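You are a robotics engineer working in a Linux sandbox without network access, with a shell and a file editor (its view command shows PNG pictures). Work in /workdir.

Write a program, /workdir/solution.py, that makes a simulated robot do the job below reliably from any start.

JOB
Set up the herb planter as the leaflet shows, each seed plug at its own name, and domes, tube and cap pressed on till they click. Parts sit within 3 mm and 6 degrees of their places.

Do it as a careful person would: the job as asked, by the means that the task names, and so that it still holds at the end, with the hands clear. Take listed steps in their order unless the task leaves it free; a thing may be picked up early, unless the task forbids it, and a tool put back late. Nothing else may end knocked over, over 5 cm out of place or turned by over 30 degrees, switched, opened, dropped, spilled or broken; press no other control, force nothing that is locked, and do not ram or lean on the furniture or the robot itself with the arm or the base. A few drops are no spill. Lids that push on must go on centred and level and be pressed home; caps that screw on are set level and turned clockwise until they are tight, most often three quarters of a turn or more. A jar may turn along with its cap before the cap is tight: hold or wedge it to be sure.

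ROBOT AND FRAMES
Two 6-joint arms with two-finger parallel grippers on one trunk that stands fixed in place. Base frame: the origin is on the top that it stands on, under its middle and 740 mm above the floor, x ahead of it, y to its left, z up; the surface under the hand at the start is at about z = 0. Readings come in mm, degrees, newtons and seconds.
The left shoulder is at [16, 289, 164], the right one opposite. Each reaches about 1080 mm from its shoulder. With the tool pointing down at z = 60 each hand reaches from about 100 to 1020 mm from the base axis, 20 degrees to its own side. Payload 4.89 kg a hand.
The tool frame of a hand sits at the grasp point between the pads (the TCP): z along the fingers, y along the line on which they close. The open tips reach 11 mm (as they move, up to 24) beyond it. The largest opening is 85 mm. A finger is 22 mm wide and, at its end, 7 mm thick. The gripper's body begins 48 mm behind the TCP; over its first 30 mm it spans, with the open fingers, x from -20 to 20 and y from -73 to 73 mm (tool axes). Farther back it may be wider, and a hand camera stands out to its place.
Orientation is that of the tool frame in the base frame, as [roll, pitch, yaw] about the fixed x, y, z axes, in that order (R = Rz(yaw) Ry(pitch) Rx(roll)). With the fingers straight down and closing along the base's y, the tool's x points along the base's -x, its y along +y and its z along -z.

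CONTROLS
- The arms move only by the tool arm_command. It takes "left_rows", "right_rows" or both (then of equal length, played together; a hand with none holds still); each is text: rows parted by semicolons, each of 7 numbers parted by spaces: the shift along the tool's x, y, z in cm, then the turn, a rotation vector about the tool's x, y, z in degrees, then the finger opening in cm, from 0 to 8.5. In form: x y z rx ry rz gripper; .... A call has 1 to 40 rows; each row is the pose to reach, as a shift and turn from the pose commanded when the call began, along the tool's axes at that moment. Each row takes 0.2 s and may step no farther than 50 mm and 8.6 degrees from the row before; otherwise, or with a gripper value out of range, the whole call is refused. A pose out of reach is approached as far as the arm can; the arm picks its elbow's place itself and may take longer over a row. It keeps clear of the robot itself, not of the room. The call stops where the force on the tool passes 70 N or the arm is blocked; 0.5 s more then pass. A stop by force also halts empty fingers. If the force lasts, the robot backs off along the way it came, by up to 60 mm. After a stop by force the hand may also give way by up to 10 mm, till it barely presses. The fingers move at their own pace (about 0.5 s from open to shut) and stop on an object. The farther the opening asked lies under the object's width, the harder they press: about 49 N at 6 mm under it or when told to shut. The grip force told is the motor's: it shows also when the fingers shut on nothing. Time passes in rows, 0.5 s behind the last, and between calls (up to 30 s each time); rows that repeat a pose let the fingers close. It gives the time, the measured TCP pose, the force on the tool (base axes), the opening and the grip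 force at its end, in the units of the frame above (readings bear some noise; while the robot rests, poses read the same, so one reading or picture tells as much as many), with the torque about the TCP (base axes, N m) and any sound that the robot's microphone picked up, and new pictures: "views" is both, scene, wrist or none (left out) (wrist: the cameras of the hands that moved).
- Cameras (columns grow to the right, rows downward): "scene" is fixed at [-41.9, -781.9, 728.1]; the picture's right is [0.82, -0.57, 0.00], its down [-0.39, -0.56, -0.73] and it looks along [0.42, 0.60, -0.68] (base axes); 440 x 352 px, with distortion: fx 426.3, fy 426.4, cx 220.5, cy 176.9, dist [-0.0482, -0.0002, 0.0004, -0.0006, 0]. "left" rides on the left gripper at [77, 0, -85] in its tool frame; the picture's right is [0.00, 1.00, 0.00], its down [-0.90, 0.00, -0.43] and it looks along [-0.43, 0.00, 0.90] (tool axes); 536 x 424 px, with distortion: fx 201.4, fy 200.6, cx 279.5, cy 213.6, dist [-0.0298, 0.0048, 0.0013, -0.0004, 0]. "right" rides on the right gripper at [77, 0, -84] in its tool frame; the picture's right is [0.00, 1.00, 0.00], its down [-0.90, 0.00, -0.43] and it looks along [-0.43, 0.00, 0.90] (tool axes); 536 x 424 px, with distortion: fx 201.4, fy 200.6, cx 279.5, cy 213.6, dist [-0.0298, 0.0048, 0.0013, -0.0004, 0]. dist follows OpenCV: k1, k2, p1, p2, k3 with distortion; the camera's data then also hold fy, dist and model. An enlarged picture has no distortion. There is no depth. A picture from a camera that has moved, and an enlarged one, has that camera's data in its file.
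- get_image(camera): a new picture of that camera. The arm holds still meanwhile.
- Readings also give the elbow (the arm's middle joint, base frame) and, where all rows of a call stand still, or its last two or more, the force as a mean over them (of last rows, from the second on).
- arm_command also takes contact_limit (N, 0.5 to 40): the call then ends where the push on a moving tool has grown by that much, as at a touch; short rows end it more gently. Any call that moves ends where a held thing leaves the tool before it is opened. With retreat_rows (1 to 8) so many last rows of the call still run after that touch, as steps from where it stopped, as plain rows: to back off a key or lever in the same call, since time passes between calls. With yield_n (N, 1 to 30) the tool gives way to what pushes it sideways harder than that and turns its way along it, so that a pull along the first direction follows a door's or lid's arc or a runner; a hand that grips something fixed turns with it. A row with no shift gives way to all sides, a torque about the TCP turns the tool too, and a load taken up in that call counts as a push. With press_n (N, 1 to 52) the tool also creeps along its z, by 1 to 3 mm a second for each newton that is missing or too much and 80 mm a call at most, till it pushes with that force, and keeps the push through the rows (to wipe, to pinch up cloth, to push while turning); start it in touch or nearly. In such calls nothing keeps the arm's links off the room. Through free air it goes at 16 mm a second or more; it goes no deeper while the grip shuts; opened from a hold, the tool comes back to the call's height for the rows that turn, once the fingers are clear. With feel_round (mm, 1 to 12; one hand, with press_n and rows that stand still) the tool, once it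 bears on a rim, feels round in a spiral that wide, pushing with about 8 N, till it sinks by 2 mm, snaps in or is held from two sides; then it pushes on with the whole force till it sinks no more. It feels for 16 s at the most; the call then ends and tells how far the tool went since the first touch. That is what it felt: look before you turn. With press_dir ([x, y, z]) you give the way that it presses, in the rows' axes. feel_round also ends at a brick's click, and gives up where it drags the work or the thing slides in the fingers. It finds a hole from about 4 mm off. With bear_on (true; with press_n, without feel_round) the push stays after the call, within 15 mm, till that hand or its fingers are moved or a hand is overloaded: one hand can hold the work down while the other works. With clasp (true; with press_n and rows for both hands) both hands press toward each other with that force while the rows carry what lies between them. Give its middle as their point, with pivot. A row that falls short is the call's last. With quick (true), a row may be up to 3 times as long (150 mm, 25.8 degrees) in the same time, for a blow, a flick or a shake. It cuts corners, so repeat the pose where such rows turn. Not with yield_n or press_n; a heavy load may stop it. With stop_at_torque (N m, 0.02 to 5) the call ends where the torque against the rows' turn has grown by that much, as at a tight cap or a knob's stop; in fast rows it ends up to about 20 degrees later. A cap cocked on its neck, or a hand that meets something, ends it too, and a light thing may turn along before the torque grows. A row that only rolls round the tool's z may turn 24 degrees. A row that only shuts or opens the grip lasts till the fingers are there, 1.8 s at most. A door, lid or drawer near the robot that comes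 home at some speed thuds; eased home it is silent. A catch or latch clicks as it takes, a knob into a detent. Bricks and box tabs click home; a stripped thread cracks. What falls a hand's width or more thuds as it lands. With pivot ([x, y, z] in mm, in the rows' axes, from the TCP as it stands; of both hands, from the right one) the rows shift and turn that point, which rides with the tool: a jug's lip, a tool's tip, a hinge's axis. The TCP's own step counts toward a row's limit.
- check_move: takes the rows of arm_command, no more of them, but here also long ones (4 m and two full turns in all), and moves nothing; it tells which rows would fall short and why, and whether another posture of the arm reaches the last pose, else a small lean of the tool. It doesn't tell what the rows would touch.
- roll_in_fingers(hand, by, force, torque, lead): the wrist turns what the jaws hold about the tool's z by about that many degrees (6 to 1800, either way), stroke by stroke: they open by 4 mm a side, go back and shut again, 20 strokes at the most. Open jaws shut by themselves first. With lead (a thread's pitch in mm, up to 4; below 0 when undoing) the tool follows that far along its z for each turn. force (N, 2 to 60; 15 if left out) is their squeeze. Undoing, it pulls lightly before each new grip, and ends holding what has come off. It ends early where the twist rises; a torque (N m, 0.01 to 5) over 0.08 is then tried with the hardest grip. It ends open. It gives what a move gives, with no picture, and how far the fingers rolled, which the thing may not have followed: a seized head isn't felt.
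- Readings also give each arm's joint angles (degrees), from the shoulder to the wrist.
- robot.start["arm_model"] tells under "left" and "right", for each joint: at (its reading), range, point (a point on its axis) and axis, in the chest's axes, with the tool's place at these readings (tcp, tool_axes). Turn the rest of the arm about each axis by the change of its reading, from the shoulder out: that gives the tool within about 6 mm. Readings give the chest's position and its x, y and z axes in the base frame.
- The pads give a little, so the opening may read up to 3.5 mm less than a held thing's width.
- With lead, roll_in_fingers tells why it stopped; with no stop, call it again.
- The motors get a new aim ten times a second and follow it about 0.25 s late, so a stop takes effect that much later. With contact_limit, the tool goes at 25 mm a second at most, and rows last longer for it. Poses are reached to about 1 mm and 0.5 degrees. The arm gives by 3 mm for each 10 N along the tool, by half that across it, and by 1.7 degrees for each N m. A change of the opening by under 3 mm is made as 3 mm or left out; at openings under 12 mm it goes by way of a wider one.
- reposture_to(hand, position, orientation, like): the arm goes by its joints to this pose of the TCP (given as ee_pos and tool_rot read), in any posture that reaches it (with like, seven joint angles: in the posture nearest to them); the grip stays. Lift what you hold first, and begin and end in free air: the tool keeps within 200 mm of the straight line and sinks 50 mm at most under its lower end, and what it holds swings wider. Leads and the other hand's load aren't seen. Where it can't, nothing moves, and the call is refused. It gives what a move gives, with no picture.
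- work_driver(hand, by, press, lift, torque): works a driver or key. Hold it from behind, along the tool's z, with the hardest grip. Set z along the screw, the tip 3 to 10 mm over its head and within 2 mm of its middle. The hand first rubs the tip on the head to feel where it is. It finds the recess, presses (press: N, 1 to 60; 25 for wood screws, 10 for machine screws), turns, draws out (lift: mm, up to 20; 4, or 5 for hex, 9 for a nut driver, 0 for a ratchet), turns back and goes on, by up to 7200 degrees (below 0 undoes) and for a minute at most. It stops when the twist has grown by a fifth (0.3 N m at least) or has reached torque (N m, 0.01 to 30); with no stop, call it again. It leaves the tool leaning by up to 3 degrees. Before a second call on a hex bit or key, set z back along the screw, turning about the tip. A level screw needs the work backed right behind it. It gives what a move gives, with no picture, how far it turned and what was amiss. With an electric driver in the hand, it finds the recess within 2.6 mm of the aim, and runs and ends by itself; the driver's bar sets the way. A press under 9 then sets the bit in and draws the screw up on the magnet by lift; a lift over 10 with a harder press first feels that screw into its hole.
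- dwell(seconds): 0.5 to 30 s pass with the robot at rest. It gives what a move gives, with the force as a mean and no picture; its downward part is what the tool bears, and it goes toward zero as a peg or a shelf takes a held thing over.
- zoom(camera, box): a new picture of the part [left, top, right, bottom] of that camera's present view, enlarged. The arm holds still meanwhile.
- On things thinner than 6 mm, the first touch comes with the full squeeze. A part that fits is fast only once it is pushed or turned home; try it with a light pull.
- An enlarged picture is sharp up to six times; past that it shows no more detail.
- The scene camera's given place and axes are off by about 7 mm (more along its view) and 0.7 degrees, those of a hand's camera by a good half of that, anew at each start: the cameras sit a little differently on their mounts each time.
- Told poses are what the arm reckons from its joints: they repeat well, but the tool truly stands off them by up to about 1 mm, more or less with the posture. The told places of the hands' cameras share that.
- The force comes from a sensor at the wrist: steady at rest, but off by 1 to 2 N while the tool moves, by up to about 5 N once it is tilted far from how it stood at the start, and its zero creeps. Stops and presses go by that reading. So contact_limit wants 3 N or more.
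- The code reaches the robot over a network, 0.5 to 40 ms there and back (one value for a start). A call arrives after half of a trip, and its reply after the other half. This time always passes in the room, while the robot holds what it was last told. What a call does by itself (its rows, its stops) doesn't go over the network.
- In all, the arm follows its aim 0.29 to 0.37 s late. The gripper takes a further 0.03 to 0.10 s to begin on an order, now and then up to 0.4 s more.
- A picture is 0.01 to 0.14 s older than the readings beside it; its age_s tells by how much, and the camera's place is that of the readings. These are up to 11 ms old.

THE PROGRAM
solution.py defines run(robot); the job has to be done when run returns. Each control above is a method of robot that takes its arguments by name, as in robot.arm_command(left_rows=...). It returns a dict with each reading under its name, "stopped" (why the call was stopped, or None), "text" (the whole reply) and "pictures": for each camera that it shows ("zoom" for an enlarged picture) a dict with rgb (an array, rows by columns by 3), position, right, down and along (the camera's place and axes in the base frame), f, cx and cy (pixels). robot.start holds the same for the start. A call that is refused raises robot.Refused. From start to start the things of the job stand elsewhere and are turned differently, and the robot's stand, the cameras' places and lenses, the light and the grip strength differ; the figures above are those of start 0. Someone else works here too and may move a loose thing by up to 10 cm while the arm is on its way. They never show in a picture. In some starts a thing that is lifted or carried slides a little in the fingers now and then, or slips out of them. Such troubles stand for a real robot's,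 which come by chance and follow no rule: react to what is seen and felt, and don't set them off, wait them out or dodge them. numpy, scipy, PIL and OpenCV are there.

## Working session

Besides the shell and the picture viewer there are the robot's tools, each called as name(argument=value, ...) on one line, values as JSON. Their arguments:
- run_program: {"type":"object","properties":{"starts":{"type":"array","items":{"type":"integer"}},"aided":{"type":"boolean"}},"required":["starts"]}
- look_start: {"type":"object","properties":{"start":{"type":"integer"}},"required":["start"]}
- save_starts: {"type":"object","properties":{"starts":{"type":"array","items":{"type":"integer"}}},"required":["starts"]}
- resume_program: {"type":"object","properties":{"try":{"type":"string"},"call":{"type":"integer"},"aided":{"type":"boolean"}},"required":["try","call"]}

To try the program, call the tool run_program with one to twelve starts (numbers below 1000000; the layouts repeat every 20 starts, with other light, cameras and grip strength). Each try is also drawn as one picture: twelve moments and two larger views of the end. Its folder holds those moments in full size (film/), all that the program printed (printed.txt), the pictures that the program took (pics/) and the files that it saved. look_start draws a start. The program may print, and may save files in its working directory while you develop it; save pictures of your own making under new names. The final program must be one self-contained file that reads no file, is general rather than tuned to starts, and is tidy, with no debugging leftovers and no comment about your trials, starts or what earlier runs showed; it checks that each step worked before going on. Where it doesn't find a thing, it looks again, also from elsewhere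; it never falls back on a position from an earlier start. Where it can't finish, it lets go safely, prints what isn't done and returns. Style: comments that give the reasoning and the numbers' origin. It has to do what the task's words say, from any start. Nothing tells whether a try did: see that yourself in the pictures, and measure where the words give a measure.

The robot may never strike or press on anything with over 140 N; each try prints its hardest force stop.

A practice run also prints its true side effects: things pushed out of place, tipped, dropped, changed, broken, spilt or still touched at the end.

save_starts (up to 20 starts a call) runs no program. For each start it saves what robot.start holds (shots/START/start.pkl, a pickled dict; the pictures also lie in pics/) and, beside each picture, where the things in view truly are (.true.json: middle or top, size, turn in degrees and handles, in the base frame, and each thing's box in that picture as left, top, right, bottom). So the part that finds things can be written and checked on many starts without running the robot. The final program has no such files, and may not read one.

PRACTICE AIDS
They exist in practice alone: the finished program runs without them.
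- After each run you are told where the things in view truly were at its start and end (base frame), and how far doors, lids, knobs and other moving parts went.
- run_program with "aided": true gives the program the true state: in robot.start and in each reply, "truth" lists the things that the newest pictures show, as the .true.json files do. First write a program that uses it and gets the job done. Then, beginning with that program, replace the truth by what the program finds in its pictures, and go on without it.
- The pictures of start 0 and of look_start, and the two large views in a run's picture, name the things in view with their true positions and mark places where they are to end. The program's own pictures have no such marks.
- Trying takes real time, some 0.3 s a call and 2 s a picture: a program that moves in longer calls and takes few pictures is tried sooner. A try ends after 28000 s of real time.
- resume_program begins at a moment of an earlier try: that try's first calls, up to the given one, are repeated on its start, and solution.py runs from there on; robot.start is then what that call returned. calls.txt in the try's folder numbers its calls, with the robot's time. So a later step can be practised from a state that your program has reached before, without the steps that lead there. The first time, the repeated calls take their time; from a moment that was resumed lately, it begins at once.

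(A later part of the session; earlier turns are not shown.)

```bash
cd /workdir && cat src/20_vision.py src/30_detect.py
```

```text
# ---------------------------------------------------------------------- fitting outlines

class View:
    """An enlarged (so undistorted) picture of a hand camera, with the hand's pose."""

    def __init__(self, picture, tool, opening, correction):
        self.rgb, self.f = picture["rgb"], picture["f"]
        self.centre = np.array([picture["cx"], picture["cy"]])
        axes = np.array([picture["right"], picture["down"], picture["along"]]).T
        self.camera = pose(picture["position"], axes) @ correction
        self.tool, self.gripper = tool, Gripper(opening)
        self.smooth = cv2.GaussianBlur(self.rgb.astype(np.float32), (0, 0), 1.0)
        self.shades = shades(self.smooth)
        self.grain = np.percentile(np.linalg.norm(self.shades[2:] - self.shades[:-2], axis=2), 35) / 2
        self.held = []  # the (shape, pose) in the fingers, if any
        self.masks = {}

    def pixels(self, in_camera):
        return in_camera[..., :2] / np.maximum(in_camera[..., 2:], 1.0) * self.f + self.centre

    def project(self, points):
        return self.pixels(apply(inverse(self.camera), points))

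    def on_plane(self, pixels, z):
        """Where the rays through these pixels meet the level plane at height z."""
        flat = (np.asarray(pixels, float) - self.centre) / self.f
        rays = np.concatenate([flat, np.ones_like(flat[..., :1])], -1) @ self.camera[:3, :3].T
        return self.camera[:3, 3] + rays * (z - self.camera[2, 3]) / np.minimum(rays[..., 2:], -1e-3)

    def within(self, pixels, margin=2):
        size = np.array(self.rgb.shape[1::-1])
        return np.all((pixels > margin) & (pixels < size - 1 - margin), -1)

    def sees(self, points, solids=()):
        """Which points lie in the picture, hidden neither by the hand nor by a (shape, pose)."""
        return self.within(self.project(points)) & self.unhidden(points, [(self.gripper, self.tool), *solids])

    def unhidden(self, points, solids):
        seen = np.ones(len(points), bool)
        rays = unit(self.camera[:3, 3] - points)
        for shape, p in pieces(solids):
            start, way = apply(inverse(p), points), rays @ p[:3, :3]
            nearest = ((shape.middle - start) * way).sum(1)
            half = shape.reach ** 2 - ((start + nearest[:, None] * way - shape.middle) ** 2).sum(1)
            cut = np.flatnonzero(seen & (half > 0))
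            half = np.sqrt(half[cut])
            first = np.maximum(nearest[cut] - half, 0.7)
            steps = np.linspace(first, np.clip(nearest[cut] + half, first, first + 170), 70, axis=1)
            seen[cut] = ~shape.contains(start[cut, None] + steps[..., None] * way[cut, None]).any(1)
        return seen

    def steps_across(self, pixels, normals, reach):
        """Offsets (pixels) and strengths (0 to 1) of the edges met along the normals."""
        offsets = np.arange(-reach - 2, reach + 3.0)
        along = normals[:, ::-1] * [1, -1]
        lines = pixels[:, None] + offsets[:, None] * normals[:, None]
        strips = [sample(self.smooth, lines + s * along[:, None]) for s in (-2, 0, 2)]
        mean = sum(strips) / 3
        slope, contrast = (np.linalg.norm(v[:, 2:] - v[:, :-2], axis=2) / 2 for v in (mean, shades(mean)))
        left, mid, right = slope[:, :-2], slope[:, 1:-1], slope[:, 2:]
        peak = (mid > left) & (mid >= right)
        fraction = np.where(peak, (right - left) / (2 * np.maximum(2 * mid - left - right, 1e-9)), 0)
        askew = np.linalg.norm(shades(strips[2]) - shades(strips[0]), axis=2)[:, 2:-2] / 4
        height = np.maximum(contrast[:, 1:-1] - askew - self.grain, 0)
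        return offsets[2:-2] + fraction, peak * height / (height + 2 * self.grain + 0.006)


def shades(rgb):
    """Brightness, redness and yellowness in logarithms, where a step between two surfaces is as
    high in the shade as in the light. Hue counts more, because shadows leave it nearly alone."""
    return np.log(rgb + 25) @ np.array([[1 / 3, 1.5, 0.5], [1 / 3, -1.5, 0.5], [1 / 3, 0, -1]], np.float32)


def sample(image, pixels):
    """Bilinear values at a two-dimensional array of pixel places."""
    return cv2.remap(image, pixels.astype(np.float32), None, cv2.INTER_LINEAR, borderMode=cv2.BORDER_REPLICATE)


class Outlines:
    """The visible outline points of a model, the edges near them and how the points move with
    the model's parameters x. model(x) lists (view, shape, pose); all offsets are in mm."""

    def __init__(self, model, x, free, reach, hiders):
        now = model(x)
        varied = [model(x + 0.02 * np.eye(len(x))[k]) for k in free]
        slopes, sizes, weights, found = [], [], [], []
        for n, (view, shape, p) in enumerate(now):
            points, tangents = shape.outline(apply(inverse(p), view.camera[:3, 3]))
            solids = [(s, q) for v, s, q in now if v is view] + list(hiders)
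            seen = view.sees(apply(p, points), solids)
            if not seen.any():
                continue
            points, tangents = points[seen], tangents[seen]
            pixels = view.project(apply(p, points))
            normals = unit(view.project(apply(p, points + 0.1 * tangents)) - pixels)[:, ::-1] * [1, -1]
            size = apply(inverse(view.camera) @ p, points)[:, 2] / view.f
            offset, strength = view.steps_across(pixels, normals, int(np.clip(reach / size.mean(), 4, 70)))
            best = np.argsort(-strength, axis=1)[:, :8]
            found.append([np.take_along_axis(a, best, 1) for a in (offset * size[:, None], strength)])
            moves = [((view.project(apply(v[n][2], points)) - pixels) * normals).sum(1) for v in varied]
            slopes.append(np.reshape(moves, (len(free), len(points))).T * size[:, None] / 0.02)
            sizes.append(size)
            # Points that crowd together, as on a rim seen edge-on, share one vote.
            crowd = cKDTree(pixels).query_ball_point(pixels, max(2.0, 1.5 / size.mean()), return_length=True)
            weights.append(1 / crowd)
        self.count = sum(map(len, sizes))
        if self.count:
            self.slopes, self.pixel = np.concatenate(slopes), np.concatenate(sizes)
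            self.offset, self.strength = np.concatenate(found, axis=1)
            self.weight = np.concatenate(weights) / sum(map(sum, weights))

    def nearest(self, moved, width):
        """For each point, its best edge's offset and how well that edge backs it."""
        width = np.maximum(width, 0.8 * self.pixel)[:, None]
        backing = self.strength * np.exp(-0.5 * ((self.offset - moved[:, None]) / width) ** 2)
        rows, best = np.arange(self.count), backing.argmax(1)
        return self.offset[rows, best], backing[rows, best]

    def search(self, x, spread, reach):
        """The step that lays most points on edges, by narrowing random search: parts have
        several rims close together, on which a descent alone would settle wrongly."""
        random = np.random.default_rng(0)
        steps = random.normal(size=(1200, len(x))) * spread
        steps[0] = 0
        for width in np.geomspace(reach / 5, max(0.2, 0.8 * self.pixel.mean()), 5):
            grid = np.linspace(-reach - 2 * width, reach + 2 * width, int(4 * reach / width) + 9)
            table = (self.strength[..., None]
                     * np.exp(-0.5 * ((self.offset[..., None] - grid) / width) ** 2)).max(1)
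            cells = np.clip((steps @ self.slopes.T - grid[0]) / (grid[1] - grid[0]) + 0.5, 0, len(grid) - 1)
            score = table[np.arange(self.count), cells.astype(int)] @ self.weight
            elite = steps[np.argsort(0.002 * (((x + steps) / spread) ** 2).sum(1) - score)[:30]]
            # Long jumps, mostly along the ways in which few points move, such as a bar's length.
            firmness, ways = np.linalg.eigh((self.slopes * spread).T @ (self.slopes * spread) / self.count)
            lengths = random.standard_t(2, size=(900, len(x))) / np.sqrt(firmness * 2 * len(x) / width ** 2 + 6)
            jitter = lengths @ ways.T * spread
            steps = np.concatenate([elite, np.repeat(elite, 30, 0) + jitter])
        return elite[0]

    def descend(self, x, spread):
        """The least-squares step onto the nearest edges, held back by the expected spread."""
        step = np.zeros(len(x))
        for width in (0.5, 0.4, 0.3, 0.25, 0.25, 0.25):
            offset, backing = self.nearest(self.slopes @ step, width)
            weighted = self.slopes.T * backing / np.maximum(0.5, self.pixel) ** 2
            step = np.linalg.solve(weighted @ self.slopes + np.diag(1 / spread ** 2),
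                                   weighted @ offset - x / spread ** 2)
        return step

    def match(self, step):
        """How well edges back the outline (0 to 1) in the direction where they do so least: a bar
        that has slid along itself still matches on its long sides."""
        across, backing = self.slopes[:, :2], self.nearest(self.slopes @ step, 0.35)[1]
        whole, backed = ((across.T * weight) @ across for weight in (self.weight, self.weight * backing))
        return float(np.linalg.eigvals(np.linalg.solve(whole + 1e-3 * np.eye(2), backed)).real.min())


def fit(model, spread, reach, hiders=()):
    """Parameters that lay the model's outlines on the pictures' edges, and the match (0 to 1).

    The first two shift it across the view. All are expected within about `spread` of zero (0
    fixes one); edges are sought up to `reach` mm away; hiders are other solids in the scene."""
    spread = np.asarray(spread, float)
    free, x = np.flatnonzero(spread), np.zeros(len(spread))
    for scale in (1.0, 0.35, 0.0, 0.0):
        span = max(scale * reach, 1.5)
        outlines = Outlines(model, x, free, span, hiders)
        if outlines.count < 20:
            return x, 0.0
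        step = (outlines.search(x[free] * scale, spread[free] * scale, span) if scale
                else outlines.descend(x[free], spread[free]))
        x[free] += step
    return x, outlines.match(step)


def fit_pose(views, shape, guess, spread, reach, hiders=()):
    """One shape's pose near a guess; spread is for its shift and turn along the base axes."""
    x, match = fit(lambda x: [(v, shape, nudged(guess, x, shape.middle)) for v in views], spread, reach, hiders)
    return nudged(guess, x, shape.middle), match


def calibrate(views, shape, guess):
    """A camera's correction and a standing shape's pose, from views with differently turned hand.

    Also gives how far (mm) the worst view disagrees; it is large if the shape was moved."""
    marks = []
    for view in views:
        seen, _ = fit_pose([view], shape, guess, [6, 6, 6, 0.5, 0.5, 1], 16)
        seen, match = fit_pose([view], shape, seen, [1, 1, 1, 0.5, 0.5, 0.5], 2)
        points = shape.outline(apply(inverse(seen), view.camera[:3, 3]))[0]
        points = points[view.sees(apply(seen, points), [(shape, seen)])]
        if match < 0.35:
            return np.eye(4), guess, np.inf
        marks.append((view, points, view.project(apply(seen, points))))

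    def placed(view, x):  # correcting the camera is the same as moving the shape the other way
        return view.camera @ inverse(view.camera @ pose(x[:3], turn(x[3:6]))) @ nudged(guess, x[6:])

    def errors(x):
        return [(v.project(apply(placed(v, x), points)) - pixels) * v.camera[2, 3] / v.f
                for v, points, pixels in marks]

    # The mount is off by about 4 mm and 0.4 degrees; the shape stands flat on the table.
    spread = np.array([4, 4, 6, 0.4, 0.4, 0.4, 10, 10, 0.01, 0.01, 0.01, 2])
    x = least_squares(lambda x: np.concatenate([x / spread, *(e.ravel() / 2 for e in errors(x))]), 0 * spread).x
    worst = max(np.linalg.norm(e.mean(0)) for e in errors(x))
    x += fit(lambda more: [(v, shape, placed(v, x + more)) for v in views], spread / 4, 1.5)[0]
    return pose(x[:3], turn(x[3:6])), nudged(guess, x[6:]), worst


# ------------------------------------------------------------------------ finding things

# Hue, saturation and value of each material, wide enough for the cameras' casts and for shade.
PAINTS = {
    "red": ((-15, 11), (0.45, 1), (0.25, 1)), "clay": ((5, 24), (0.6, 1), (0.08, 1)),
    "wood": ((22, 37), (0.22, 0.8), (0.1, 1)), "yellow": ((39, 56), (0.5, 1), (0.22, 1)),
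    "green": ((76, 135), (0.36, 1), (0.1, 1)), "pine": ((90, 175), (0.22, 1), (0.03, 0.5)),
    "blue": ((190, 232), (0.22, 1), (0.08, 1)), "purple": ((245, 325), (0.2, 1), (0.08, 1)),
    "white": ((-30, 330), (0, 0.24), (0.22, 1)), "glass": ((-30, 330), (0, 0.27), (0.22, 1)),
    "dark": ((-30, 330), (0, 1), (0, 0.22)), "sage": ((36, 185), (0.05, 0.55), (0.08, 1)),
    "paper": ((-30, 330), (0, 0.34), (0.1, 1)),
}
# The colour by which each round part is first noticed.
KEYS = {FLOAT: "red", CUP: "clay", DOME: "glass", TUBE: "glass", CAP: "blue",
        **{shape: colour for colour, shape in PLUGS.items()}}


def disc(radius):
    return cv2.getStructuringElement(cv2.MORPH_ELLIPSE, (2 * int(radius) + 1,) * 2)


def painted(view, colour):
    """Mask of the pixels that may show this material."""
    if colour not in view.masks:
        hsv = cv2.cvtColor(view.smooth / 255, cv2.COLOR_RGB2HSV)
        hsv[..., 0] = wrap(hsv[..., 0], 150)
        mask = cv2.inRange(hsv, *np.array(PAINTS[colour], float).T.copy()) // 255
        lettering = disc(4 if colour in PLUGS else 0)
        view.masks[colour] = cv2.morphologyEx(mask, cv2.MORPH_CLOSE, lettering)
    return view.masks[colour]


def paleness(view):
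    """Clear plastic has no colour, but whatever lies behind it looks lighter and bluer."""
    return np.log(view.smooth[..., 2] + 25) - 0.6 * np.log(view.smooth[..., 0] + 25)


def noticed(view, colour):
    """Mask of the patches of a key colour."""
    mask = painted(view, colour)
    if colour == "glass":
        pale = np.clip(80 * paleness(view), 0, 255).astype(np.uint8)
        around = cv2.medianBlur(pale, min(int(60 * view.f / view.camera[2, 3]), 120) * 2 + 1)
        mask = mask & (pale > around + 4.0)
    return cv2.morphologyEx(mask, cv2.MORPH_OPEN, disc(2))


def facing_skin(view, shape, p, hiders):
    """The points of a shape's faces that a camera sees, and their colours."""
    points = apply(p, shape.skin[:, 0])
    toward = (shape.skin[:, 1] @ p[:3, :3].T * unit(view.camera[:3, 3] - points)).sum(1)
    shown = np.flatnonzero((toward > 0.3) & (shape.colours != "shade"))
    shown = shown[view.unhidden(points[shown], [(shape, p), *hiders])]
    return points[shown], shape.colours[shown]


def colour_match(view, shape, p, hiders=()):
    """The share of a shape's visible faces that show their colour; each material counts."""
    points, colours = facing_skin(view, shape, p, hiders)
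    seen = view.sees(points)
    column, row = view.project(points[seen]).round().astype(int).T
    shares, weights = [], []
    for colour in np.unique(colours[seen]):
        own = colours[seen] == colour
        shares.append(painted(view, colour)[row[own], column[own]].mean())
        weights.append(np.sqrt(own.sum()))
    return float(np.average(shares, weights=weights)) if shares else 0.0


def stands_out(view, shape, p):
    """The share of the way round a part's key colour where that colour ends."""
    pixels = view.project(apply(p, shape.skin[shape.colours == KEYS[shape], 0]))
    ways = spokes(24)[:, :2]
    brim = pixels[(pixels @ ways.T).argmax(0)]
    per_mm = view.f / apply(inverse(view.camera) @ p, shape.middle)[2]
    inner, outer = 0.75 * brim + 0.25 * brim.mean(0), brim + ways * (3 * per_mm + 2)
    if KEYS[shape] == "glass":
        within, without = sample(paleness(view), np.stack([inner, outer]))
        return float(np.mean(within > without + 0.02))
    return 1 - float(sample(painted(view, KEYS[shape]), outer[None]).mean())


def likeness(view, shape, p, match, hiders=()):
    """How sure it is (0 to 1) that a fitted outline belongs to this very shape."""
    whole = min(1.0, view.sees(apply(p, shape.skin[::3, 0]), hiders).mean() / 0.7)
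    return match * whole * colour_match(view, shape, p, hiders) * (stands_out(view, shape, p) if shape in KEYS else 1)


def edge_field(view):
    """Each pixel's edge as a vector at twice its normal's angle, so that opposite normals agree
    and crossing ones cancel; its length saturates at 1."""
    if "edges" not in view.masks:
        dx, dy = (cv2.Sobel(view.shades, cv2.CV_32F, *order, scale=1 / 8) for order in ((1, 0), (0, 1)))
        xx, yy, xy = (dx * dx).sum(2), (dy * dy).sum(2), (dx * dy).sum(2)
        field = np.dstack([xx - yy, 2 * xy]) / (xx + yy + (2 * view.grain + 0.008) ** 2)[..., None]
        view.masks["edges"] = cv2.GaussianBlur(field, (0, 0), 1.0)
    return view.masks["edges"]


def slide(view, shape, p, shifts):
    """How well outline and colours agree with the picture for the pose under each shift."""
    def cells(points):
        at = apply(inverse(view.camera), points).astype(np.float32) + moves[:, None]
        column, row = (np.clip(at[..., k] / at[..., 2] * view.f + (view.centre[k] + 0.5), 0,
                               view.rgb.shape[1 - k] - 1).astype(np.int32) for k in (0, 1))
        return row * view.rgb.shape[1] + column

    moves = (shifts @ view.camera[:3, :3]).astype(np.float32)
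    points, tangents = shape.outline(apply(inverse(p), view.camera[:3, 3]))
    some = slice(None, None, len(points) // 130 + 1)
    points, tangents = apply(p, points[some]), tangents[some] @ p[:3, :3].T
    shown = view.unhidden(points, [(shape, p)])
    tx, ty = unit(view.project(points + 0.1 * tangents) - view.project(points))[shown].T
    field = edge_field(view).reshape(-1, 2)[cells(points[shown])]
    edges = (field[..., 0] @ (ty * ty - tx * tx) - field[..., 1] @ (2 * tx * ty)) / max(len(tx), 1)
    points, colours = facing_skin(view, shape, p, [])
    shares, weights = [], []
    for colour in np.unique(colours):
        own = points[colours == colour]
        shares.append(painted(view, colour).ravel()[cells(own[::len(own) // 25 + 1])].mean(1))
        weights.append(np.sqrt(len(own)))
    return edges * (np.average(shares, 0, weights) if shares else 0)


def zones(view, shape, allowed):
    """Groups of pixels at which a shape's middle is worth trying."""
    if shape in KEYS:
        near = cv2.dilate(noticed(view, KEYS[shape]), disc(0.5 * shape.height * view.f / view.camera[2, 3]))
        groups = cv2.connectedComponents(near)[1]
    else:
        groups = np.ones(view.rgb.shape[:2], int)
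    stride = 3 if shape in KEYS else 4
    for label in range(1, groups.max() + 1):
        pixels = np.argwhere(groups[::stride, ::stride] == label)[:, ::-1] * stride
        pixels = pixels[allowed(view.on_plane(pixels, shape.middle[2]))]
        tiles = (pixels - pixels.min(0, initial=10 ** 4)) // 180 @ [1, 10]  # the aspect changes little within one
        for tile in np.unique(tiles):
            yield pixels[tiles == tile]


def resting(shape, rotation, floor):
    """Height of the middle of a shape that lies so on a floor."""
    return floor - ((np.vstack([shape.edges[:, 0], np.zeros(3)]) - shape.middle) @ rotation[2]).min()


def attitudes(shape, tilts):
    """Rotations to try: each tilt from upright, in each yaw that makes a difference."""
    return [turn(UP * yaw) @ turn(Y * tilt) for tilt in tilts
            for yaw in (shape.YAWS if tilt % 180 or shape not in KEYS else [0])]


def freedom(shape, p, shift, lift):
    """Spread of a fit. A round part that stands on an end stands plumb."""
    if shape in KEYS:
        return [shift, shift, lift] + [0 if abs(p[2, 2]) > 0.995 else 7] * 3
    return [shift, shift, lift] + ([4, 4, 2] if shape is DECK else [0, 0, 2])


def find(view, shape, allowed, tilts=(0,), floors=(0,), hiders=()):
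    """Places where the picture seems to show a shape: (score, pose), the best first.

    allowed(points) tells where to seek; it may rest in any of the tilts on any of the floors."""
    found = []
    for pixels in zones(view, shape, allowed):
        tries = []
        for rotation, floor in itertools.product(attitudes(shape, tilts), floors):
            middles = view.on_plane(pixels, resting(shape, rotation, floor))
            p = pose(middles.mean(0) - rotation @ shape.middle, rotation)
            scores = slide(view, shape, p, middles - middles.mean(0))
            for _ in range(3):  # parts of a kind may stand together
                best = scores.argmax()
                tries.append((scores[best], pixels[best], shifted(p, middles[best] - middles.mean(0))))
                scores[np.linalg.norm(middles - middles[best], axis=1) < 1.5 * shape.radius] = 0
        tries.sort(key=lambda t: -t[0])
        size = shape.radius * view.f / view.camera[2, 3]
        for k, (score, pixel, p) in enumerate(tries):
            rivals = [t for t in tries[:k] if np.linalg.norm(t[1] - pixel) < size]
            alike = sum(abs(t[2][2, 2] - p[2, 2]) < 0.05 for t in rivals)
            if score < 0.15:
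                break
            if alike < 2 and (not rivals or score > 0.7 * rivals[0][0]):
                p, match = fit_pose([view], shape, p, freedom(shape, p, 3, 4), 8, hiders)
                found.append((likeness(view, shape, p, match, hiders), p))
    return sorted(found, key=lambda f: -f[0])
```

```bash
cd /workdir && cat src/40_hand.py src/50_scene.py
```

```text
# ------------------------------------------------------------------------------ the hands

DOWN = np.diag([-1.0, 1.0, -1.0])
HIGH = 340.0        # a TCP this high passes over everything: the leaflet is 265 mm tall
OWN_COLUMN = 290.0  # nearer to its first axis than this, a wrist would meet the arm's own base


class Setback(Exception):
    """A step didn't go as planned; it is begun again from a new look."""


def facing(yaw, lean=0.0):
    """Fingers down, the camera toward the robot at yaw 0; a positive lean raises the camera."""
    return turn(UP * yaw) @ turn(Y * lean) @ DOWN


class Hand:
    def __init__(self, robot, name):
        self.robot, self.name = robot, name
        self.side = 1 if name == "left" else -1
        self.base = np.array(robot.start["arm_model"][name]["point"][0]) * [1, 1, 0]
        self.clicked = False
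        self.read(robot.start)
        self.aim, self.opening = self.tool, 85.0  # rows count from what was last commanded
        self.lens = robot.start["pictures"][name]
        self.correction = np.eye(4)  # from the camera's told pose to its true one
        self.mount = inverse(self.tool) @ View(self.lens, self.tool, self.width, self.correction).camera

    def read(self, reply):
        rotation = Rotation.from_euler("xyz", reply[self.name + "_tool_rot"], degrees=True)
        self.tool = pose(reply[self.name + "_ee_pos"], rotation.as_matrix())
        self.width, self.squeeze = reply[self.name + "_width"], reply[self.name + "_grip_force"]
        self.stopped = reply["stopped"] or ""
        self.clicked |= any(sound in str(reply.get("heard")) for sound in ("snap", "click"))

    def coordinates(self, p):
        """Position, tilt and yaw. The yaw is counted from the arm's own heading, where the last
        joint is near mid-range, so that a path between two yaws never crosses its stop."""
        tilt = swing(-UP, p[:3, 2])
        yaw = wrap(heading(tilt.T @ -p[:3, 0]), heading(p[:3, 3] - self.base) + 15 * self.side)
        return np.concatenate([p[:3, 3], turn_of(tilt), [yaw]])

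    def path(self, start, goal, pace):
        """Poses a row apart on the straight way, bent outward round the arm's own base."""
        a, b = self.coordinates(start), self.coordinates(goal)
        least = min(apart(a, self.base), apart(b, self.base), OWN_COLUMN)
        turning = np.linalg.norm(b[3:6] - a[3:6]) + abs(b[6] - a[6])
        count = int(max(np.linalg.norm(b[:3] - a[:3]) / pace, turning / 8.3)) + 1
        poses = []
        for c in np.linspace(a, b, count + 1)[1:]:
            outward = unit((c[:3] - self.base) * [1, 1, 0]) * max(0.0, least - apart(c, self.base))
            poses.append(pose(c[:3] + outward, turn(c[3:6]) @ facing(c[6])))
        return poses

    def rows(self, poses):
        steps = [inverse(self.aim) @ p for p in poses]
        numbers = [(*s[:3, 3] / 10, *turn_of(s[:3, :3]), self.opening / 10) for s in steps]
        return {self.name + "_rows": "; ".join(" ".join(f"{n:.3f}" for n in row) for row in numbers)}

    def reaches(self, *goals):
        """Whether the arm can go through these poses, from where it is."""
        poses = []
        for start, goal in zip((self.aim, *goals), goals):
            poses += self.path(start, goal, 35)[::-6][::-1]
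        return "fall short" not in self.robot.check_move(**self.rows(poses))["text"]

    def send(self, poses, **options):
        self.read(self.robot.arm_command(**self.rows(poses), **options))
        self.aim = poses[-1]
        off = np.concatenate([self.tool[:3, 3] - self.aim[:3, 3], turn_of(self.tool[:3, :3] @ self.aim[:3, :3].T)])
        # The commanded pose is never told. Friction scatters the measured one by half a
        # millimetre about it, so that is trusted in full only where the two have parted.
        parted = self.stopped or np.linalg.norm(off[:3]) > 1.2 or np.linalg.norm(off[3:]) > 0.5
        self.aim = nudged(self.aim, off * (1.0 if parted else 0.25))
        return np.linalg.norm(off[:3]) < 6 and np.linalg.norm(off[3:]) < 3

    def move(self, goal, opening=None, pace=35.0):
        """A move through free air; pace is in mm a row."""
        self.opening = self.opening if opening is None else min(opening, 85.0)
        poses = self.path(self.aim, goal, pace) + [goal]
        while poses:
            count = sum(1 for _ in itertools.takewhile(  # a rotation vector wraps at half a turn
                lambda p: np.linalg.norm(turn_of(self.aim[:3, :3].T @ p[:3, :3])) < 160, poses[:40]))
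            arrived, poses = self.send(poses[:count]), poses[count:]
            if self.stopped or not (arrived or poses or self.send(self.path(self.aim, goal, 10)[:4])):
                raise Setback(f"the {self.name} hand stopped short: {self.stopped[:90] or 'out of reach'}")

    def touch(self, goal, pace=5.0, force=4.0):
        """A slow move that ends at the first touch; tells whether it touched."""
        self.send(self.path(self.aim, goal, pace)[:40], contact_limit=force)
        return bool(self.stopped)

    def press(self, force, rows=4, **options):
        """Pushes straight down, however the tool leans."""
        self.send([self.aim] * rows, press_n=force, press_dir=(-self.aim[2, :3]).tolist(), **options)

    def grip(self, opening):
        self.opening = min(opening, 85.0)
        self.send([self.aim])

    def rise(self, z):
        if z > self.aim[2, 3] + 2:
            self.move(shifted(self.aim, UP * (z - self.aim[2, 3])), pace=25)

    def park(self):
        self.rise(HIGH - 60)
        self.move(pose((400, 620 * self.side, HIGH), facing(0)), 85)

    def look(self, point, half_width):
        """An enlarged picture that spans half_width mm to each side of a point."""
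        x, y, depth = apply(inverse(self.tool @ self.mount), point)
        size = np.array(self.lens["rgb"].shape[1::-1])
        flat = np.array([x, y]) / max(depth, 30.0)
        centre = flat * (1 + self.lens["dist"][0] * min(flat @ flat, 2)) * self.lens["f"]
        half = size * np.clip(half_width / max(depth, 30.0) * self.lens["f"] / size[0], 1 / 12, 1 / 2)
        centre = np.clip(centre + [self.lens["cx"], self.lens["cy"]], half, size - half)
        box = [int(round(n)) for n in (*(centre - half), *(centre + half))]
        picture = self.robot.zoom(camera=self.name, box=box)["pictures"]["zoom"]
        return View(picture, self.tool, self.width, self.correction)


# ------------------------------------------------------------------- the kit and the table

class Step:
    """One part, its seat in the trough's frame and the way it is handled.

    width: between the jaws; closing: the opening asked for; low: the fingertips' height over its
    foot; slack: how far above its seat it may stand and still be within the seat's lead-in."""

    def __init__(self, name, shape, x, z, bearer, width, closing, low, slack, clicks=False):
        self.name, self.shape, self.seat, self.bearer = name, shape, pose((x, 0, z)), bearer
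        self.width, self.closing, self.low, self.slack, self.clicks = width, closing, low, slack, clicks
        self.done, self.setbacks = False, 0
        self.origin = None  # where it was first picked up


def leaflet_steps():
    # Rigid parts get the full grip; the plugs are soft and the domes thin, so they get less.
    cork = Step("float", FLOAT, WELL, 16, None, 12, 0, 74, 5)
    deck = Step("deck", DECK, 0, 70, None, 56, 42, 1.5, 3)
    cups = [Step(f"cup {n}", CUP, x, 40.5, deck, 47, 36, 43, 6) for n, x in enumerate(CUP_HOLES, 1)]
    plugs = [Step(f"{colour} plug", shape, 0, 62.5, None, 27, 24, 38, 8) for colour, shape in PLUGS.items()]
    domes = [Step(f"dome {n}", DOME, cup.seat[0, 3], 96, cup, 47, 40, 5, 3.2, True) for n, cup in enumerate(cups, 1)]
    tube = Step("tube", TUBE, WELL, 72, deck, 24, 12, 27, 5, True)
    cap = Step("cap", CAP, WELL, 119, tube, 31, 19, 3, 5, True)
    return [cork, deck, *cups, *plugs, *domes, tube, cap]


Sighting = namedtuple("Sighting", "score shape pose view")

# TCP x, y and yaw for overviews: first the middle and the two sides, which together cover the
# table before the robot, then others that see farther out and behind things.
STATIONS = [(360, -90, 0), (360, -410, 0), (360, 220, 0), (470, -250, 0), (470, 80, 0), (280, -150, 90),
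            (280, 30, -90), (480, 350, 0), (420, -600, 0)]


def middle_of(shape, p):
    return apply(p, shape.middle)


class Table:
    """What is known of the things on the table, and which hand is over it."""

    def __init__(self, robot, steps):
        self.left, self.right = Hand(robot, "left"), Hand(robot, "right")
        self.hand, self.steps = self.left, steps
        self.trough = self.leaflet = None
        self.trays, self.loose = [], []
        self.felt = []      # fingertip places where something unseen was touched
        self.mistaken = []  # sightings that a close look didn't bear out

    def use(self, hand):
        """One hand works at a time; the other waits beside its own shoulder."""
        if hand is not self.hand:
            self.hand.park()
            self.hand = hand

    def use_hand_for(self, point):
        if apart(point, self.hand.base) > 640:
            self.use(min((self.left, self.right), key=lambda hand: apart(point, hand.base)))

    def overview(self, x, y, yaw=0):
        self.hand.rise(200)
        self.hand.move(pose((x, y, HIGH + 20), facing(yaw)))
        return self.hand.look(apply(self.hand.tool, (0, 0, HIGH)), 350)

    def planter(self):
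        return Assembly([(TROUGH, np.eye(4))] + [(step.shape, step.seat) for step in self.steps if step.done])

    def in_reach(self, points):
        """Which points lie on the table before the robot, and not in the leaflet's drawings."""
        allowed = (points[:, 0] > 70) & (points[:, 0] < 720) & (np.abs(points[:, 1] + 80) < 640)
        if self.leaflet is not None:
            local = apply(inverse(self.leaflet), points)
            allowed &= (local[:, 0] < LEAFLET.LEAN * local[:, 2]) | (np.abs(local[:, 1]) > 215)
        return allowed

    def floor(self, point):
        on_tray = any(np.all(np.abs(apply(inverse(tray), point)[:2]) < (160, 135)) for tray in self.trays)
        return 4.0 if on_tray else 0.0

    def obstacles(self, but=None):
        solids = pieces([(self.planter(), self.trough)]) + [(TRAY, tray) for tray in self.trays]
        solids += [(s.shape, s.pose) for s in self.loose if s is not but]
        solids += [(LEAFLET, self.leaflet)] * (self.leaflet is not None)
        return [apply(p, shape.surface()) for shape, p in solids] + self.felt

    def prepare(self):
        """Calibrates both cameras on the trough and finds what will stay where it is."""
        self.right.rise(HIGH)
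        for hand, station in ((self.right, STATIONS[1]), (self.left, STATIONS[2])):
            self.use(hand)
            self.calibrate()
            view = self.overview(*station)
            for score, tray in find(view, TRAY, self.in_reach)[:1]:
                self.trays += [shifted(tray, -UP * tray[2, 3])] * (score > 0.25)
            self.note_parts(view)
        view = self.overview(*STATIONS[0])
        self.note_parts(view)

    def calibrate(self):
        """Seen with the hand turned three ways, an error of the camera's place moves the trough
        round in a circle; two heights and views from the side bring out its tilt and roll."""
        hand = self.hand
        for _ in range(4):
            self.find_planter()
            top, views = apply(self.trough, 70 * UP), []
            for yaw, z, aside in ((0, 330, 130), (-115, 330, 0), (-115, 200, 0), (0, 200, 0), (115, 200, 0),
                                  (0, 330, -130)):
                rotation = facing(heading(top - hand.base) + yaw)
                hand.move(pose((top - 50 * rotation[:, 0] + aside * Y) * [1, 1, 0] + z * UP, rotation))
                views.append(hand.look(top, 175))
            correction, trough, worst = calibrate(views, TROUGH, self.trough)
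            if worst < 1.5:
                hand.correction = correction
                for view in views:
                    view.camera = view.camera @ correction
                self.trough = well_first(views, trough)
                return
        raise Setback(f"the {hand.name} camera's views of the trough don't agree")

    def find_planter(self):
        planter = self.planter() if any(step.done for step in self.steps) else TROUGH
        stations = [s for s in STATIONS if abs(s[1] + 90) < 200]
        for station in stations:
            view = self.overview(*station)
            if self.leaflet is None:
                found = find(view, LEAFLET, lambda points: points[:, 0] > 400)
                self.leaflet = found[0][1] if found and found[0][0] > 0.3 else None
            for score, p in find(view, planter, self.in_reach)[:1]:
                if score > 0.3:
                    p = fit_pose([view], planter, shifted(p, -UP * p[2, 3]), [3, 3, 0, 0, 0, 1], 6)[0]
                    self.trough = well_first([view], p) if planter is TROUGH else p
                    return
        raise Setback("the trough isn't to be seen")

    def follow_planter(self, view):
        """Measures the planter anew; tells whether it is still near where it was."""
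        planter = self.planter()
        p, match = fit_pose([view], planter, self.trough, [2, 2, 0, 0, 0, 0.7], 7, view.held)
        if match * colour_match(view, planter, p, view.held) < 0.25:
            return False
        self.trough = p
        return True

    def note_parts(self, view, sought=None, fallen=False):
        """Brings the list of loose parts up to date. If the sought shape has fallen, it may lie
        anyhow, and on the planter too."""
        hiders = [(self.planter(), self.trough)]
        wanted = [step.shape for step in self.steps if not step.done]
        for shape in dict.fromkeys(wanted):
            if shape is DECK and sought is not DECK and any(s.shape is DECK for s in self.loose):
                continue  # slow to seek, and too flat to be in the way
            self.loose = [s for s in self.loose if s.shape is not shape
                          or not view.sees(apply(s.pose, shape.skin[::9, 0]), hiders).all()]
            if fallen and shape is sought:
                tilts, floors = ((0, -16, 16, 180), (10, 70)) if shape is DECK else ((0, 40, 88, 180), (2, 45, 85))
            else:  # only tall parts topple when they are pushed; the deck lies on battens
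                tilts = (0, 88) if shape.height > 2 * shape.radius else (0,)
                floors = (12,) if shape is DECK else (2,)
            for score, p in find(view, shape, self.in_reach, tilts, floors, hiders):
                doubts = sum(s.shape is shape and apart(s.pose[:3, 3], p[:3, 3]) < 12 for s in self.mistaken)
                self.loose.append(Sighting(score * 0.6 ** doubts * (1 if p[2, 2] > 0.95 else 0.85), shape, p, view))
        kept = []
        for new in sorted(self.loose, key=lambda s: -s.score):
            same = [middle_of(s.shape, s.pose) for s in kept if s.shape is new.shape]
            if (new.score > 0.15 and len(same) < wanted.count(new.shape)
                    and all(apart(middle, middle_of(new.shape, new.pose)) > 38 for middle in same)):
                kept.append(new)
        self.loose = kept

    def seek(self, step):
        """A fresh sighting of a loose part for this step."""
        known = [middle_of(s.shape, s.pose) for s in self.loose if s.shape is step.shape]
        fallen = step.origin is not None
        if fallen:
            known.insert(0, self.hand.tool[:3, 3])
        stations = [(np.clip(x + 30, 360, 480), y, 0) for x, y, _ in known[:2]] + STATIONS
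        faint = []
        for n, station in enumerate(stations):
            self.use_hand_for(station)
            view = self.overview(*station)
            if view.sees(apply(self.trough, TROUGH.skin[:, 0])).all() and not self.follow_planter(view):
                self.find_planter()
            self.note_parts(view, step.shape, fallen or n > 3)
            faint += [s for s in self.loose if s.shape is step.shape and s.view is view][:1]
            if faint and faint[-1].score > 0.25:
                return faint[-1]
        if not faint:
            raise Setback("it isn't to be seen")
        return max(faint, key=lambda s: s.score)


def well_first(views, trough):
    """The trough's pose, turned so that its x points to the end where the well's ring shows."""
    def ring_match(p):
        return fit_pose(views, WELL_RING, p @ pose((WELL, 0, 16)), [1, 1, 0, 0, 0, 0], 3, [(TROUGH, p)])[1]
    return max((trough, trough @ pose(rotation=turn(180 * UP))), key=ring_match)
```

```bash
cd /workdir && cat src/60_job.py
```

```text
# ------------------------------------------------------------------------- choosing grips

WRIST = 266.0  # from the TCP back to where the wrist's axes cross


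def lowest(p, points):
    return apply(p, points)[:, 2].min()


def unspun(part):
    """A round part's pose, turned about its own axis so that its y lies level."""
    axis = part[:3, 2]
    return pose(part[:3, 3], turn(UP * heading(axis)) @ turn(Y * angle(axis, UP)))


def grip_on(step, spin, lean):
    """The tool's pose in a part's frame: pads across its axis, their lower edge at step.low."""
    rotation, depth = facing(spin, lean), 7.0
    height = step.low + depth * np.cos(np.radians(lean)) + 8 * abs(np.sin(np.radians(lean)))
    return pose(height * UP - rotation[:, 2] * (tip_length(step.width) - depth), rotation)


def lean_needed(hand, point):
    """How far the tool must lean outward over a point for the wrist to clear the arm's base."""
    return np.degrees(np.arcsin(np.clip((OWN_COLUMN - 12 - apart(point, hand.base)) / WRIST, 0, 1)))


def awkwardness(hand, tool, opening, obstacles):
    """The cost of a tool pose: twist, tilt and nearness to each obstacle."""
    gripper, c = Gripper(opening), hand.coordinates(tool)
    wrist = apart(apply(tool, -WRIST * UP), hand.base)
    twist = c[6] - heading(c[:3] - hand.base) / 2
    cost = (twist / 100) ** 2 + (np.linalg.norm(c[3:6]) / 25) ** 2 + max(0, OWN_COLUMN - wrist, wrist - 820) ** 2 / 60
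    cost += 200 * (lowest(tool, gripper.corners()[16:]) < 8)  # anything but the fingers near the table
    for points in obstacles:
        local = apply(inverse(tool), points)
        gaps = gripper.distances(local[np.all(np.abs(local[:, :2]) < 115, axis=1)])
        cost += 12 * max(0, 1 - gaps.min(initial=99) / 8) ** 2 + 15 * np.sqrt(np.sum(gaps == 0))
    return cost


def first_in_reach(hand, choices):
    """The cheapest of (cost, tool, ...) to which the arm can come down from above."""
    for choice in sorted(choices, key=lambda c: c[0])[:30]:
        tool = choice[1]
        if hand.reaches(shifted(tool, UP * (230 - tool[2, 3])), shifted(tool, -5 * UP)):
            return choice[1:]
    raise Setback(f"the {hand.name} hand can't reach it")


# ------------------------------------------------------------------------------- the job

class Job:
    def __init__(self, robot):
        self.steps = leaflet_steps()
        self.table = Table(robot, self.steps)
        self.step = None  # the step in hand
        self.held = None  # its part's pose in the tool frame, while the fingers hold it

    @property
    def hand(self):
        return self.table.hand

    def work(self):
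        self.table.prepare()
        while not all(step.done for step in self.steps):
            step = self.step = next(step for step in self.steps if not step.done)
            try:
                if not self.holding():
                    self.pick()
                seat = self.place()
                if step.clicks:
                    self.press_home(seat)  # the click at the right depth is its proof
                else:
                    self.inspect(seat)
                step.done = True
            except Setback as setback:
                step.setbacks += 1
                print(f"{step.name}: {setback}")
                if step.setbacks >= 8:
                    return
                self.hand.rise(self.travel_height(self.hand.aim))

    def holding(self):
        """The pads give by up to 3.5 mm; fingers that have lost a part close farther or go slack."""
        if self.held is not None and (self.hand.squeeze < 3 or self.hand.width < self.step.width - 5.5):
            self.held = None
        return self.held is not None

    def travel_height(self, tool):
        """The TCP's height at which hand and part, so turned, pass 15 mm over everything."""
        points = Gripper(self.hand.opening).corners()
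        if self.held is not None:
            points = np.concatenate([points, apply(self.held, self.step.shape.surface())])
        tops = [apply(s.pose, s.shape.skin[:, 0])[:, 2].max() for s in self.table.loose]
        return max(self.table.planter().height, 80, *tops) + 15 + tool[2, 3] - lowest(tool, points)

    def travel(self, goal, opening=None):
        """Up and across, to the goal or to travelling height above it."""
        hand, leaflet = self.hand, self.table.leaflet
        height = max(self.travel_height(p) for p in [hand.aim, *hand.path(hand.aim, goal, 1000)])
        hand.rise(height)
        if self.held is not None and leaflet is not None:  # a long part needs room to turn
            excess = hand.aim[0, 3] + self.step.shape.radius - 20 - leaflet[0, 3]
            if excess > 0:
                hand.move(shifted(hand.aim, -excess * X))
        hand.move(shifted(goal, UP * max(0.0, height - goal[2, 3])), opening)

    # picking up

    def grip_pose(self, part, grip):
        """The tool's pose for a grip, raised if the fingertips would scrape the floor."""
        tool = part @ grip
        tips = lowest(tool, Gripper(self.step.width).corners()[:8])
        return shifted(tool, UP * max(0.0, self.table.floor(tool[:3, 3]) + 1 - tips))

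    def choose_grip(self, part, obstacles):
        """The grip and the opening to approach with. A part that lies on its side is taken with
        the tool aslant, so that it can be stood up by slanting the tool the other way."""
        step, hand = self.step, self.hand
        seat = self.table.trough @ step.seat
        if step.shape is DECK:
            grips = [(abs(x) / 10, pose(x * X) @ grip_on(step, spin, 0))
                     for spin in (0, 180) for x in (0, -12, 12, -24, 24)]
        else:
            grips = [(abs(lean) / 20, grip_on(step, spin, lean)) for spin in range(0, 360, 15)
                     for lean in (0, 12, 22, 33, 45, 58, -20, -45) if abs(lean) >= lean_needed(hand, seat[:3, 3])]
        choices = []
        for cost, grip in grips:
            tool = self.grip_pose(part, grip)
            if angle(tool[:3, 2], -UP) < 52 and abs(tool[2, 1]) < 0.6:
                cost += 20 * tool[2, 1] ** 2 + (awkwardness(hand, seat @ grip, 70, []) if step.shape is DECK else 0)
                choices += [(cost + extra + awkwardness(hand, tool, step.width + room, obstacles), tool, grip,
                             step.width + room) for room, extra in ((18, 0), (8, 2))]
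        return first_in_reach(hand, choices)[1:]

    def measure(self, sighting, part, views, lift):
        """The loose part's pose from one more, closer view together with the earlier ones;
        lift is how far its height may be off."""
        shape, hiders = sighting.shape, [(self.table.planter(), self.table.trough)]
        views.append(self.hand.look(middle_of(shape, part), 1.2 * shape.reach + 20))
        seen, _ = fit_pose(views, shape, part, freedom(shape, part, 2, lift), 8 + lift, hiders)
        seen, match = fit_pose(views[-1:], shape, seen, [0.4, 0.4, 0, 0, 0, 0], 1.5, hiders)
        if likeness(views[-1], shape, seen, match, hiders) < 0.18:
            self.table.mistaken.append(sighting)
            raise Setback("it isn't where it was seen")
        return seen if shape is DECK else pose(seen[:3, 3], swing(part[:3, 2], seen[:3, 2]) @ part[:3, :3])

    def pick(self):
        step, table = self.step, self.table
        if self.hand.opening < 85:
            self.hand.grip(85)
        sighting = table.seek(step)
        part, views = sighting.pose, [sighting.view]
        table.use_hand_for(part[:3, 3])
        hand, surface = self.hand, step.shape.surface()
        gap = lowest(part, surface) - table.floor(part[:3, 3])
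        if step.shape is not DECK and part[2, 2] > 0.995 and gap < 15:
            middle = middle_of(step.shape, part)
            part = shifted(part, sighting.view.on_plane(sighting.view.project(middle), middle[2] - gap) - middle)
        else:  # one view doesn't tell its height and tilt well enough to come near
            self.travel(pose(middle_of(step.shape, part) * [1, 1, 0] + 190 * UP, self.overhead(part[:3, 3])))
            part = self.measure(sighting, part, views, 6)
        part = part if step.shape is DECK else unspun(part)
        grip, opening = self.choose_grip(part, table.obstacles(but=sighting))
        tool = self.grip_pose(part, grip)
        above = shifted(tool, UP * (apply(part, surface)[:, 2].max() + 15 - lowest(tool, Gripper(opening).corners())))
        self.travel(above, opening)
        hand.move(above, pace=20)
        part = self.measure(sighting, part, views, 1)
        tool = self.grip_pose(part, grip)
        hand.move(shifted(tool, UP * (hand.aim[2, 3] - tool[2, 3] - 8)))
        if hand.touch(tool) and hand.tool[2, 3] > tool[2, 3] + 2:
            table.felt.append(apply(hand.tool, Gripper(opening).corners()[1:8:2]))
            raise Setback("the fingers met something on the way down")
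        hand.grip(step.closing)
        self.held = inverse(hand.tool) @ part
        self.held[1, 3] -= apply(self.held, (step.low + 7) * UP)[1]  # the jaws centre it
        step.origin = part if step.origin is None else step.origin
        table.loose = [s for s in table.loose if s is not sighting]
        if not self.holding() or hand.width > step.width + 3:
            self.release()
            raise Setback("the fingers didn't close on it")

    def overhead(self, point, yaw=0.0):
        """Tool axes as near to plumb as the arm allows over a point."""
        lean = lean_needed(self.hand, point)
        return facing(heading(point - self.hand.base) - 20 * self.hand.side, lean + 4) if lean else facing(yaw)

    def release(self):
        self.hand.grip(max(self.hand.width, self.step.width) + 11)
        self.held = None

    def put_back(self):
        """Sets the held part down where it came from, which is known to be free and firm."""
        tool = self.choose_approach(self.step.origin)
        self.travel(tool)
        self.hand.move(shifted(tool, 25 * UP), pace=15)
        self.hand.touch(shifted(tool, -8 * UP))
        self.release()

    # putting in

    def choose_approach(self, seat):
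        """The tool's pose that brings the held part to a seat with most room to let go."""
        obstacles = self.table.obstacles()
        tools = [seat @ pose(rotation=turn(spin * UP)) @ inverse(self.held)
                 for spin in ([0] if self.step.shape is DECK else range(0, 360, 10))]
        return first_in_reach(self.hand, [(awkwardness(self.hand, tool, self.step.width + 11, obstacles), tool)
                                          for tool in tools])[0]

    def measure_held(self):
        """Looks how the part lies in the fingers; between them it can only slide and pivot."""
        hand, shape, held = self.hand, self.step.shape, self.held
        view = hand.look(middle_of(shape, hand.tool @ held), 1.3 * shape.reach + 12)
        fits = []
        for size, doubt in ((0.4, 0.0), (3, 0.04), (8, 0.1)):  # a slide has to explain the picture better
            turning = 0.7 if shape is DECK else 0.2
            x, match = fit(lambda x: [(view, shape, hand.tool @ nudged(held, x, shape.middle))],
                           [size, 0.4, size, turning, size, turning], 2.5 * size + 1)
            fits.append((match - doubt, nudged(held, x, shape.middle)))
        match, measured = max(fits, key=lambda f: f[0])
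        if match > 0.15:
            self.held = measured
        elif self.step.setbacks % 3 == 2:
            self.put_back()
            raise Setback("it can't be made out in the fingers")

    def sight_seat(self, tool):
        """Measures the seat from beside its approach, where the held part doesn't hide it."""
        step, hand, table = self.step, self.hand, self.table
        lean = np.degrees(np.arcsin(tool[2, 0]))
        if step.shape is DECK:
            aside = tool[:3, 1] * -np.sign(tool[:3, 1] @ (X - 0.5 * hand.side * Y))
            self.travel(shifted(tool, 105 * aside + 100 * UP))
        else:
            rotation = facing(heading(-tool[:3, 0]), lean if lean < 36 else 0)
            self.travel(pose(tool[:3, 3] - 50 * (lean > -30) * unit(tool[:3, 0] * [1, 1, 0]), rotation))
        if not self.holding():
            raise Setback("it slipped out of the fingers")
        top = step.bearer.seat[2, 3] + step.bearer.shape.height if step.bearer else TROUGH.height
        view = hand.look(apply(table.trough, (step.seat[0, 3], 0, top)), 190 if step.shape is DECK else 85)
        view.held = [(step.shape, hand.tool @ self.held)]
        if not table.follow_planter(view):
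            table.find_planter()
            raise Setback("the planter has been moved")
        if step.shape is DECK and not self.sits(self.steps[0], view):
            self.put_back()
            self.steps[0].done = False
            raise Setback("the float has left its well")
        if step.bearer is None:
            return table.trough @ step.seat
        # Each part has a little play, so the one that bears the new part is measured by itself.
        bearer, _ = fit_pose([view], step.bearer.shape, table.trough @ step.bearer.seat, [0.5, 0.5, 0, 0, 0, 0], 2,
                             self.others(step.bearer) + view.held)
        return bearer @ inverse(step.bearer.seat) @ step.seat

    def others(self, step):
        trough = self.table.trough
        return [(TROUGH, trough)] + [(s.shape, trough @ s.seat) for s in self.steps if s.done and s is not step]

    def place(self):
        """Lowers the held part into its seat and lets go; gives the seat as it was measured."""
        step, hand = self.step, self.hand
        tool = self.choose_approach(self.table.trough @ step.seat)
        seat = self.sight_seat(tool)
        self.measure_held()
        part = tool @ self.held
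        rotation = seat[:3, :3] if step.shape is DECK else swing(part[:3, 2], UP) @ part[:3, :3]
        tool = pose(seat[:3, 3], rotation) @ inverse(self.held)
        self.travel(tool)
        hand.clicked = False
        hand.move(shifted(tool, UP * min(hand.aim[2, 3] - tool[2, 3], 50)), pace=10)
        hand.touch(shifted(tool, -5 * UP))

        def entered():
            if not self.holding():
                raise Setback("it slipped out of the fingers")
            return hand.clicked or (hand.tool @ self.held)[2, 3] < seat[2, 3] + step.slack

        if step.clicks or (step.shape is DECK and not entered()):
            hand.press(8)  # enough to slide down a lead-in, too little to slide through the fingers
            if not entered():
                hand.press(10, rows=3, feel_round=3)
            hand.press(2, rows=3)
        if not entered():
            raise Setback("it caught on the rim of its seat")
        self.release()
        hand.rise(seat[2, 3] + step.shape.height + 45)
        return seat

    def press_home(self, seat):
        """The pads would slide on the part under this force, so the shut fingertips push on its top."""
        step, hand = self.step, self.hand
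        top = apply(seat, step.shape.height * UP)
        rotation = self.overhead(top, hand.coordinates(hand.aim)[6])
        tip = np.array([-10.0 * (rotation[2, 0] > 0.01), 0, tip_length(0)])  # a leaning tip bears with its edge
        tool = pose(top - rotation @ tip, rotation)
        hand.move(shifted(tool, 20 * UP), 0)
        hand.touch(shifted(tool, -4 * UP), pace=4)
        if not -2.5 < apply(hand.tool, tip)[2] - top[2] < step.slack + 1:
            raise Setback("it didn't stay on its seat")
        for force in (12, 20, 30, 40, 51):  # such fits take 5 to 45 N
            hand.press(force, rows=4 if force < 50 else 10)
            if hand.clicked:
                break
        hand.press(2, rows=3)
        proud = apply(hand.tool, tip)[2] - top[2]
        hand.rise(tool[2, 3] + 25)
        if not hand.clicked and proud > 0.6:  # before the click it stands about 1.3 mm proud
            raise Setback("it didn't click")

    def sits(self, step, view):
        """Whether the picture shows the step's part in its seat."""
        seat, hiders = self.table.trough @ step.seat, self.others(step) + view.held
        part, match = fit_pose([view], step.shape, seat, [1.5, 1.5, 0, 0, 0, 0], 4, hiders)
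        return match * colour_match(view, step.shape, part, hiders) > 0.2 and apart(part[:3, 3], seat[:3, 3]) < 3

    def inspect(self, seat):
        """Looks at the part just put in."""
        step, hand, table = self.step, self.hand, self.table
        rotation = self.overhead(seat[:3, 3], hand.coordinates(hand.aim)[6])
        height = 230 if step.shape is DECK else 165
        self.travel(pose(seat[:3, 3] * [1, 1, 0] + height * UP - 30 * rotation[:, 0], rotation), 85)
        view = hand.look(apply(seat, step.shape.height * UP), 170 if step.shape is DECK else 85)
        if not self.sits(step, view):
            raise Setback("it doesn't sit in its place")
        if step.shape is DECK:
            self.read_names(view, seat)

    def read_names(self, view, deck):
        """Gives each plug the cup whose name on the deck is printed on that plug's colour."""
        def agreement(cups):
            return sum(sample(painted(view, KEYS[plug.shape]),
                              view.project(apply(deck, DECK.label(cup.seat[0, 3])))[None]).mean()
                       for plug, cup in zip(plugs, cups))

        plugs = [step for step in self.steps if step.shape in PLUGS.values()]
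        order = max(itertools.permutations(step for step in self.steps if step.shape is CUP), key=agreement)
        for plug, cup in zip(plugs, order):
            plug.bearer, plug.seat[0, 3] = cup, cup.seat[0, 3]

    def finish(self):
        """Lets go of whatever is held, on the table, and takes the hand away."""
        for action in (lambda: self.holding() and self.put_back(), self.hand.park):
            try:
                action()
            except Setback as setback:
                print(setback)


def run(robot):
    job = Job(robot)
    try:
        job.work()
    except (Setback, robot.Refused) as trouble:
        print(trouble)
    job.finish()
    missing = [step.name for step in job.steps if not step.done]
    print("Not done: " + ", ".join(missing) if missing else "The planter is set up.")
```

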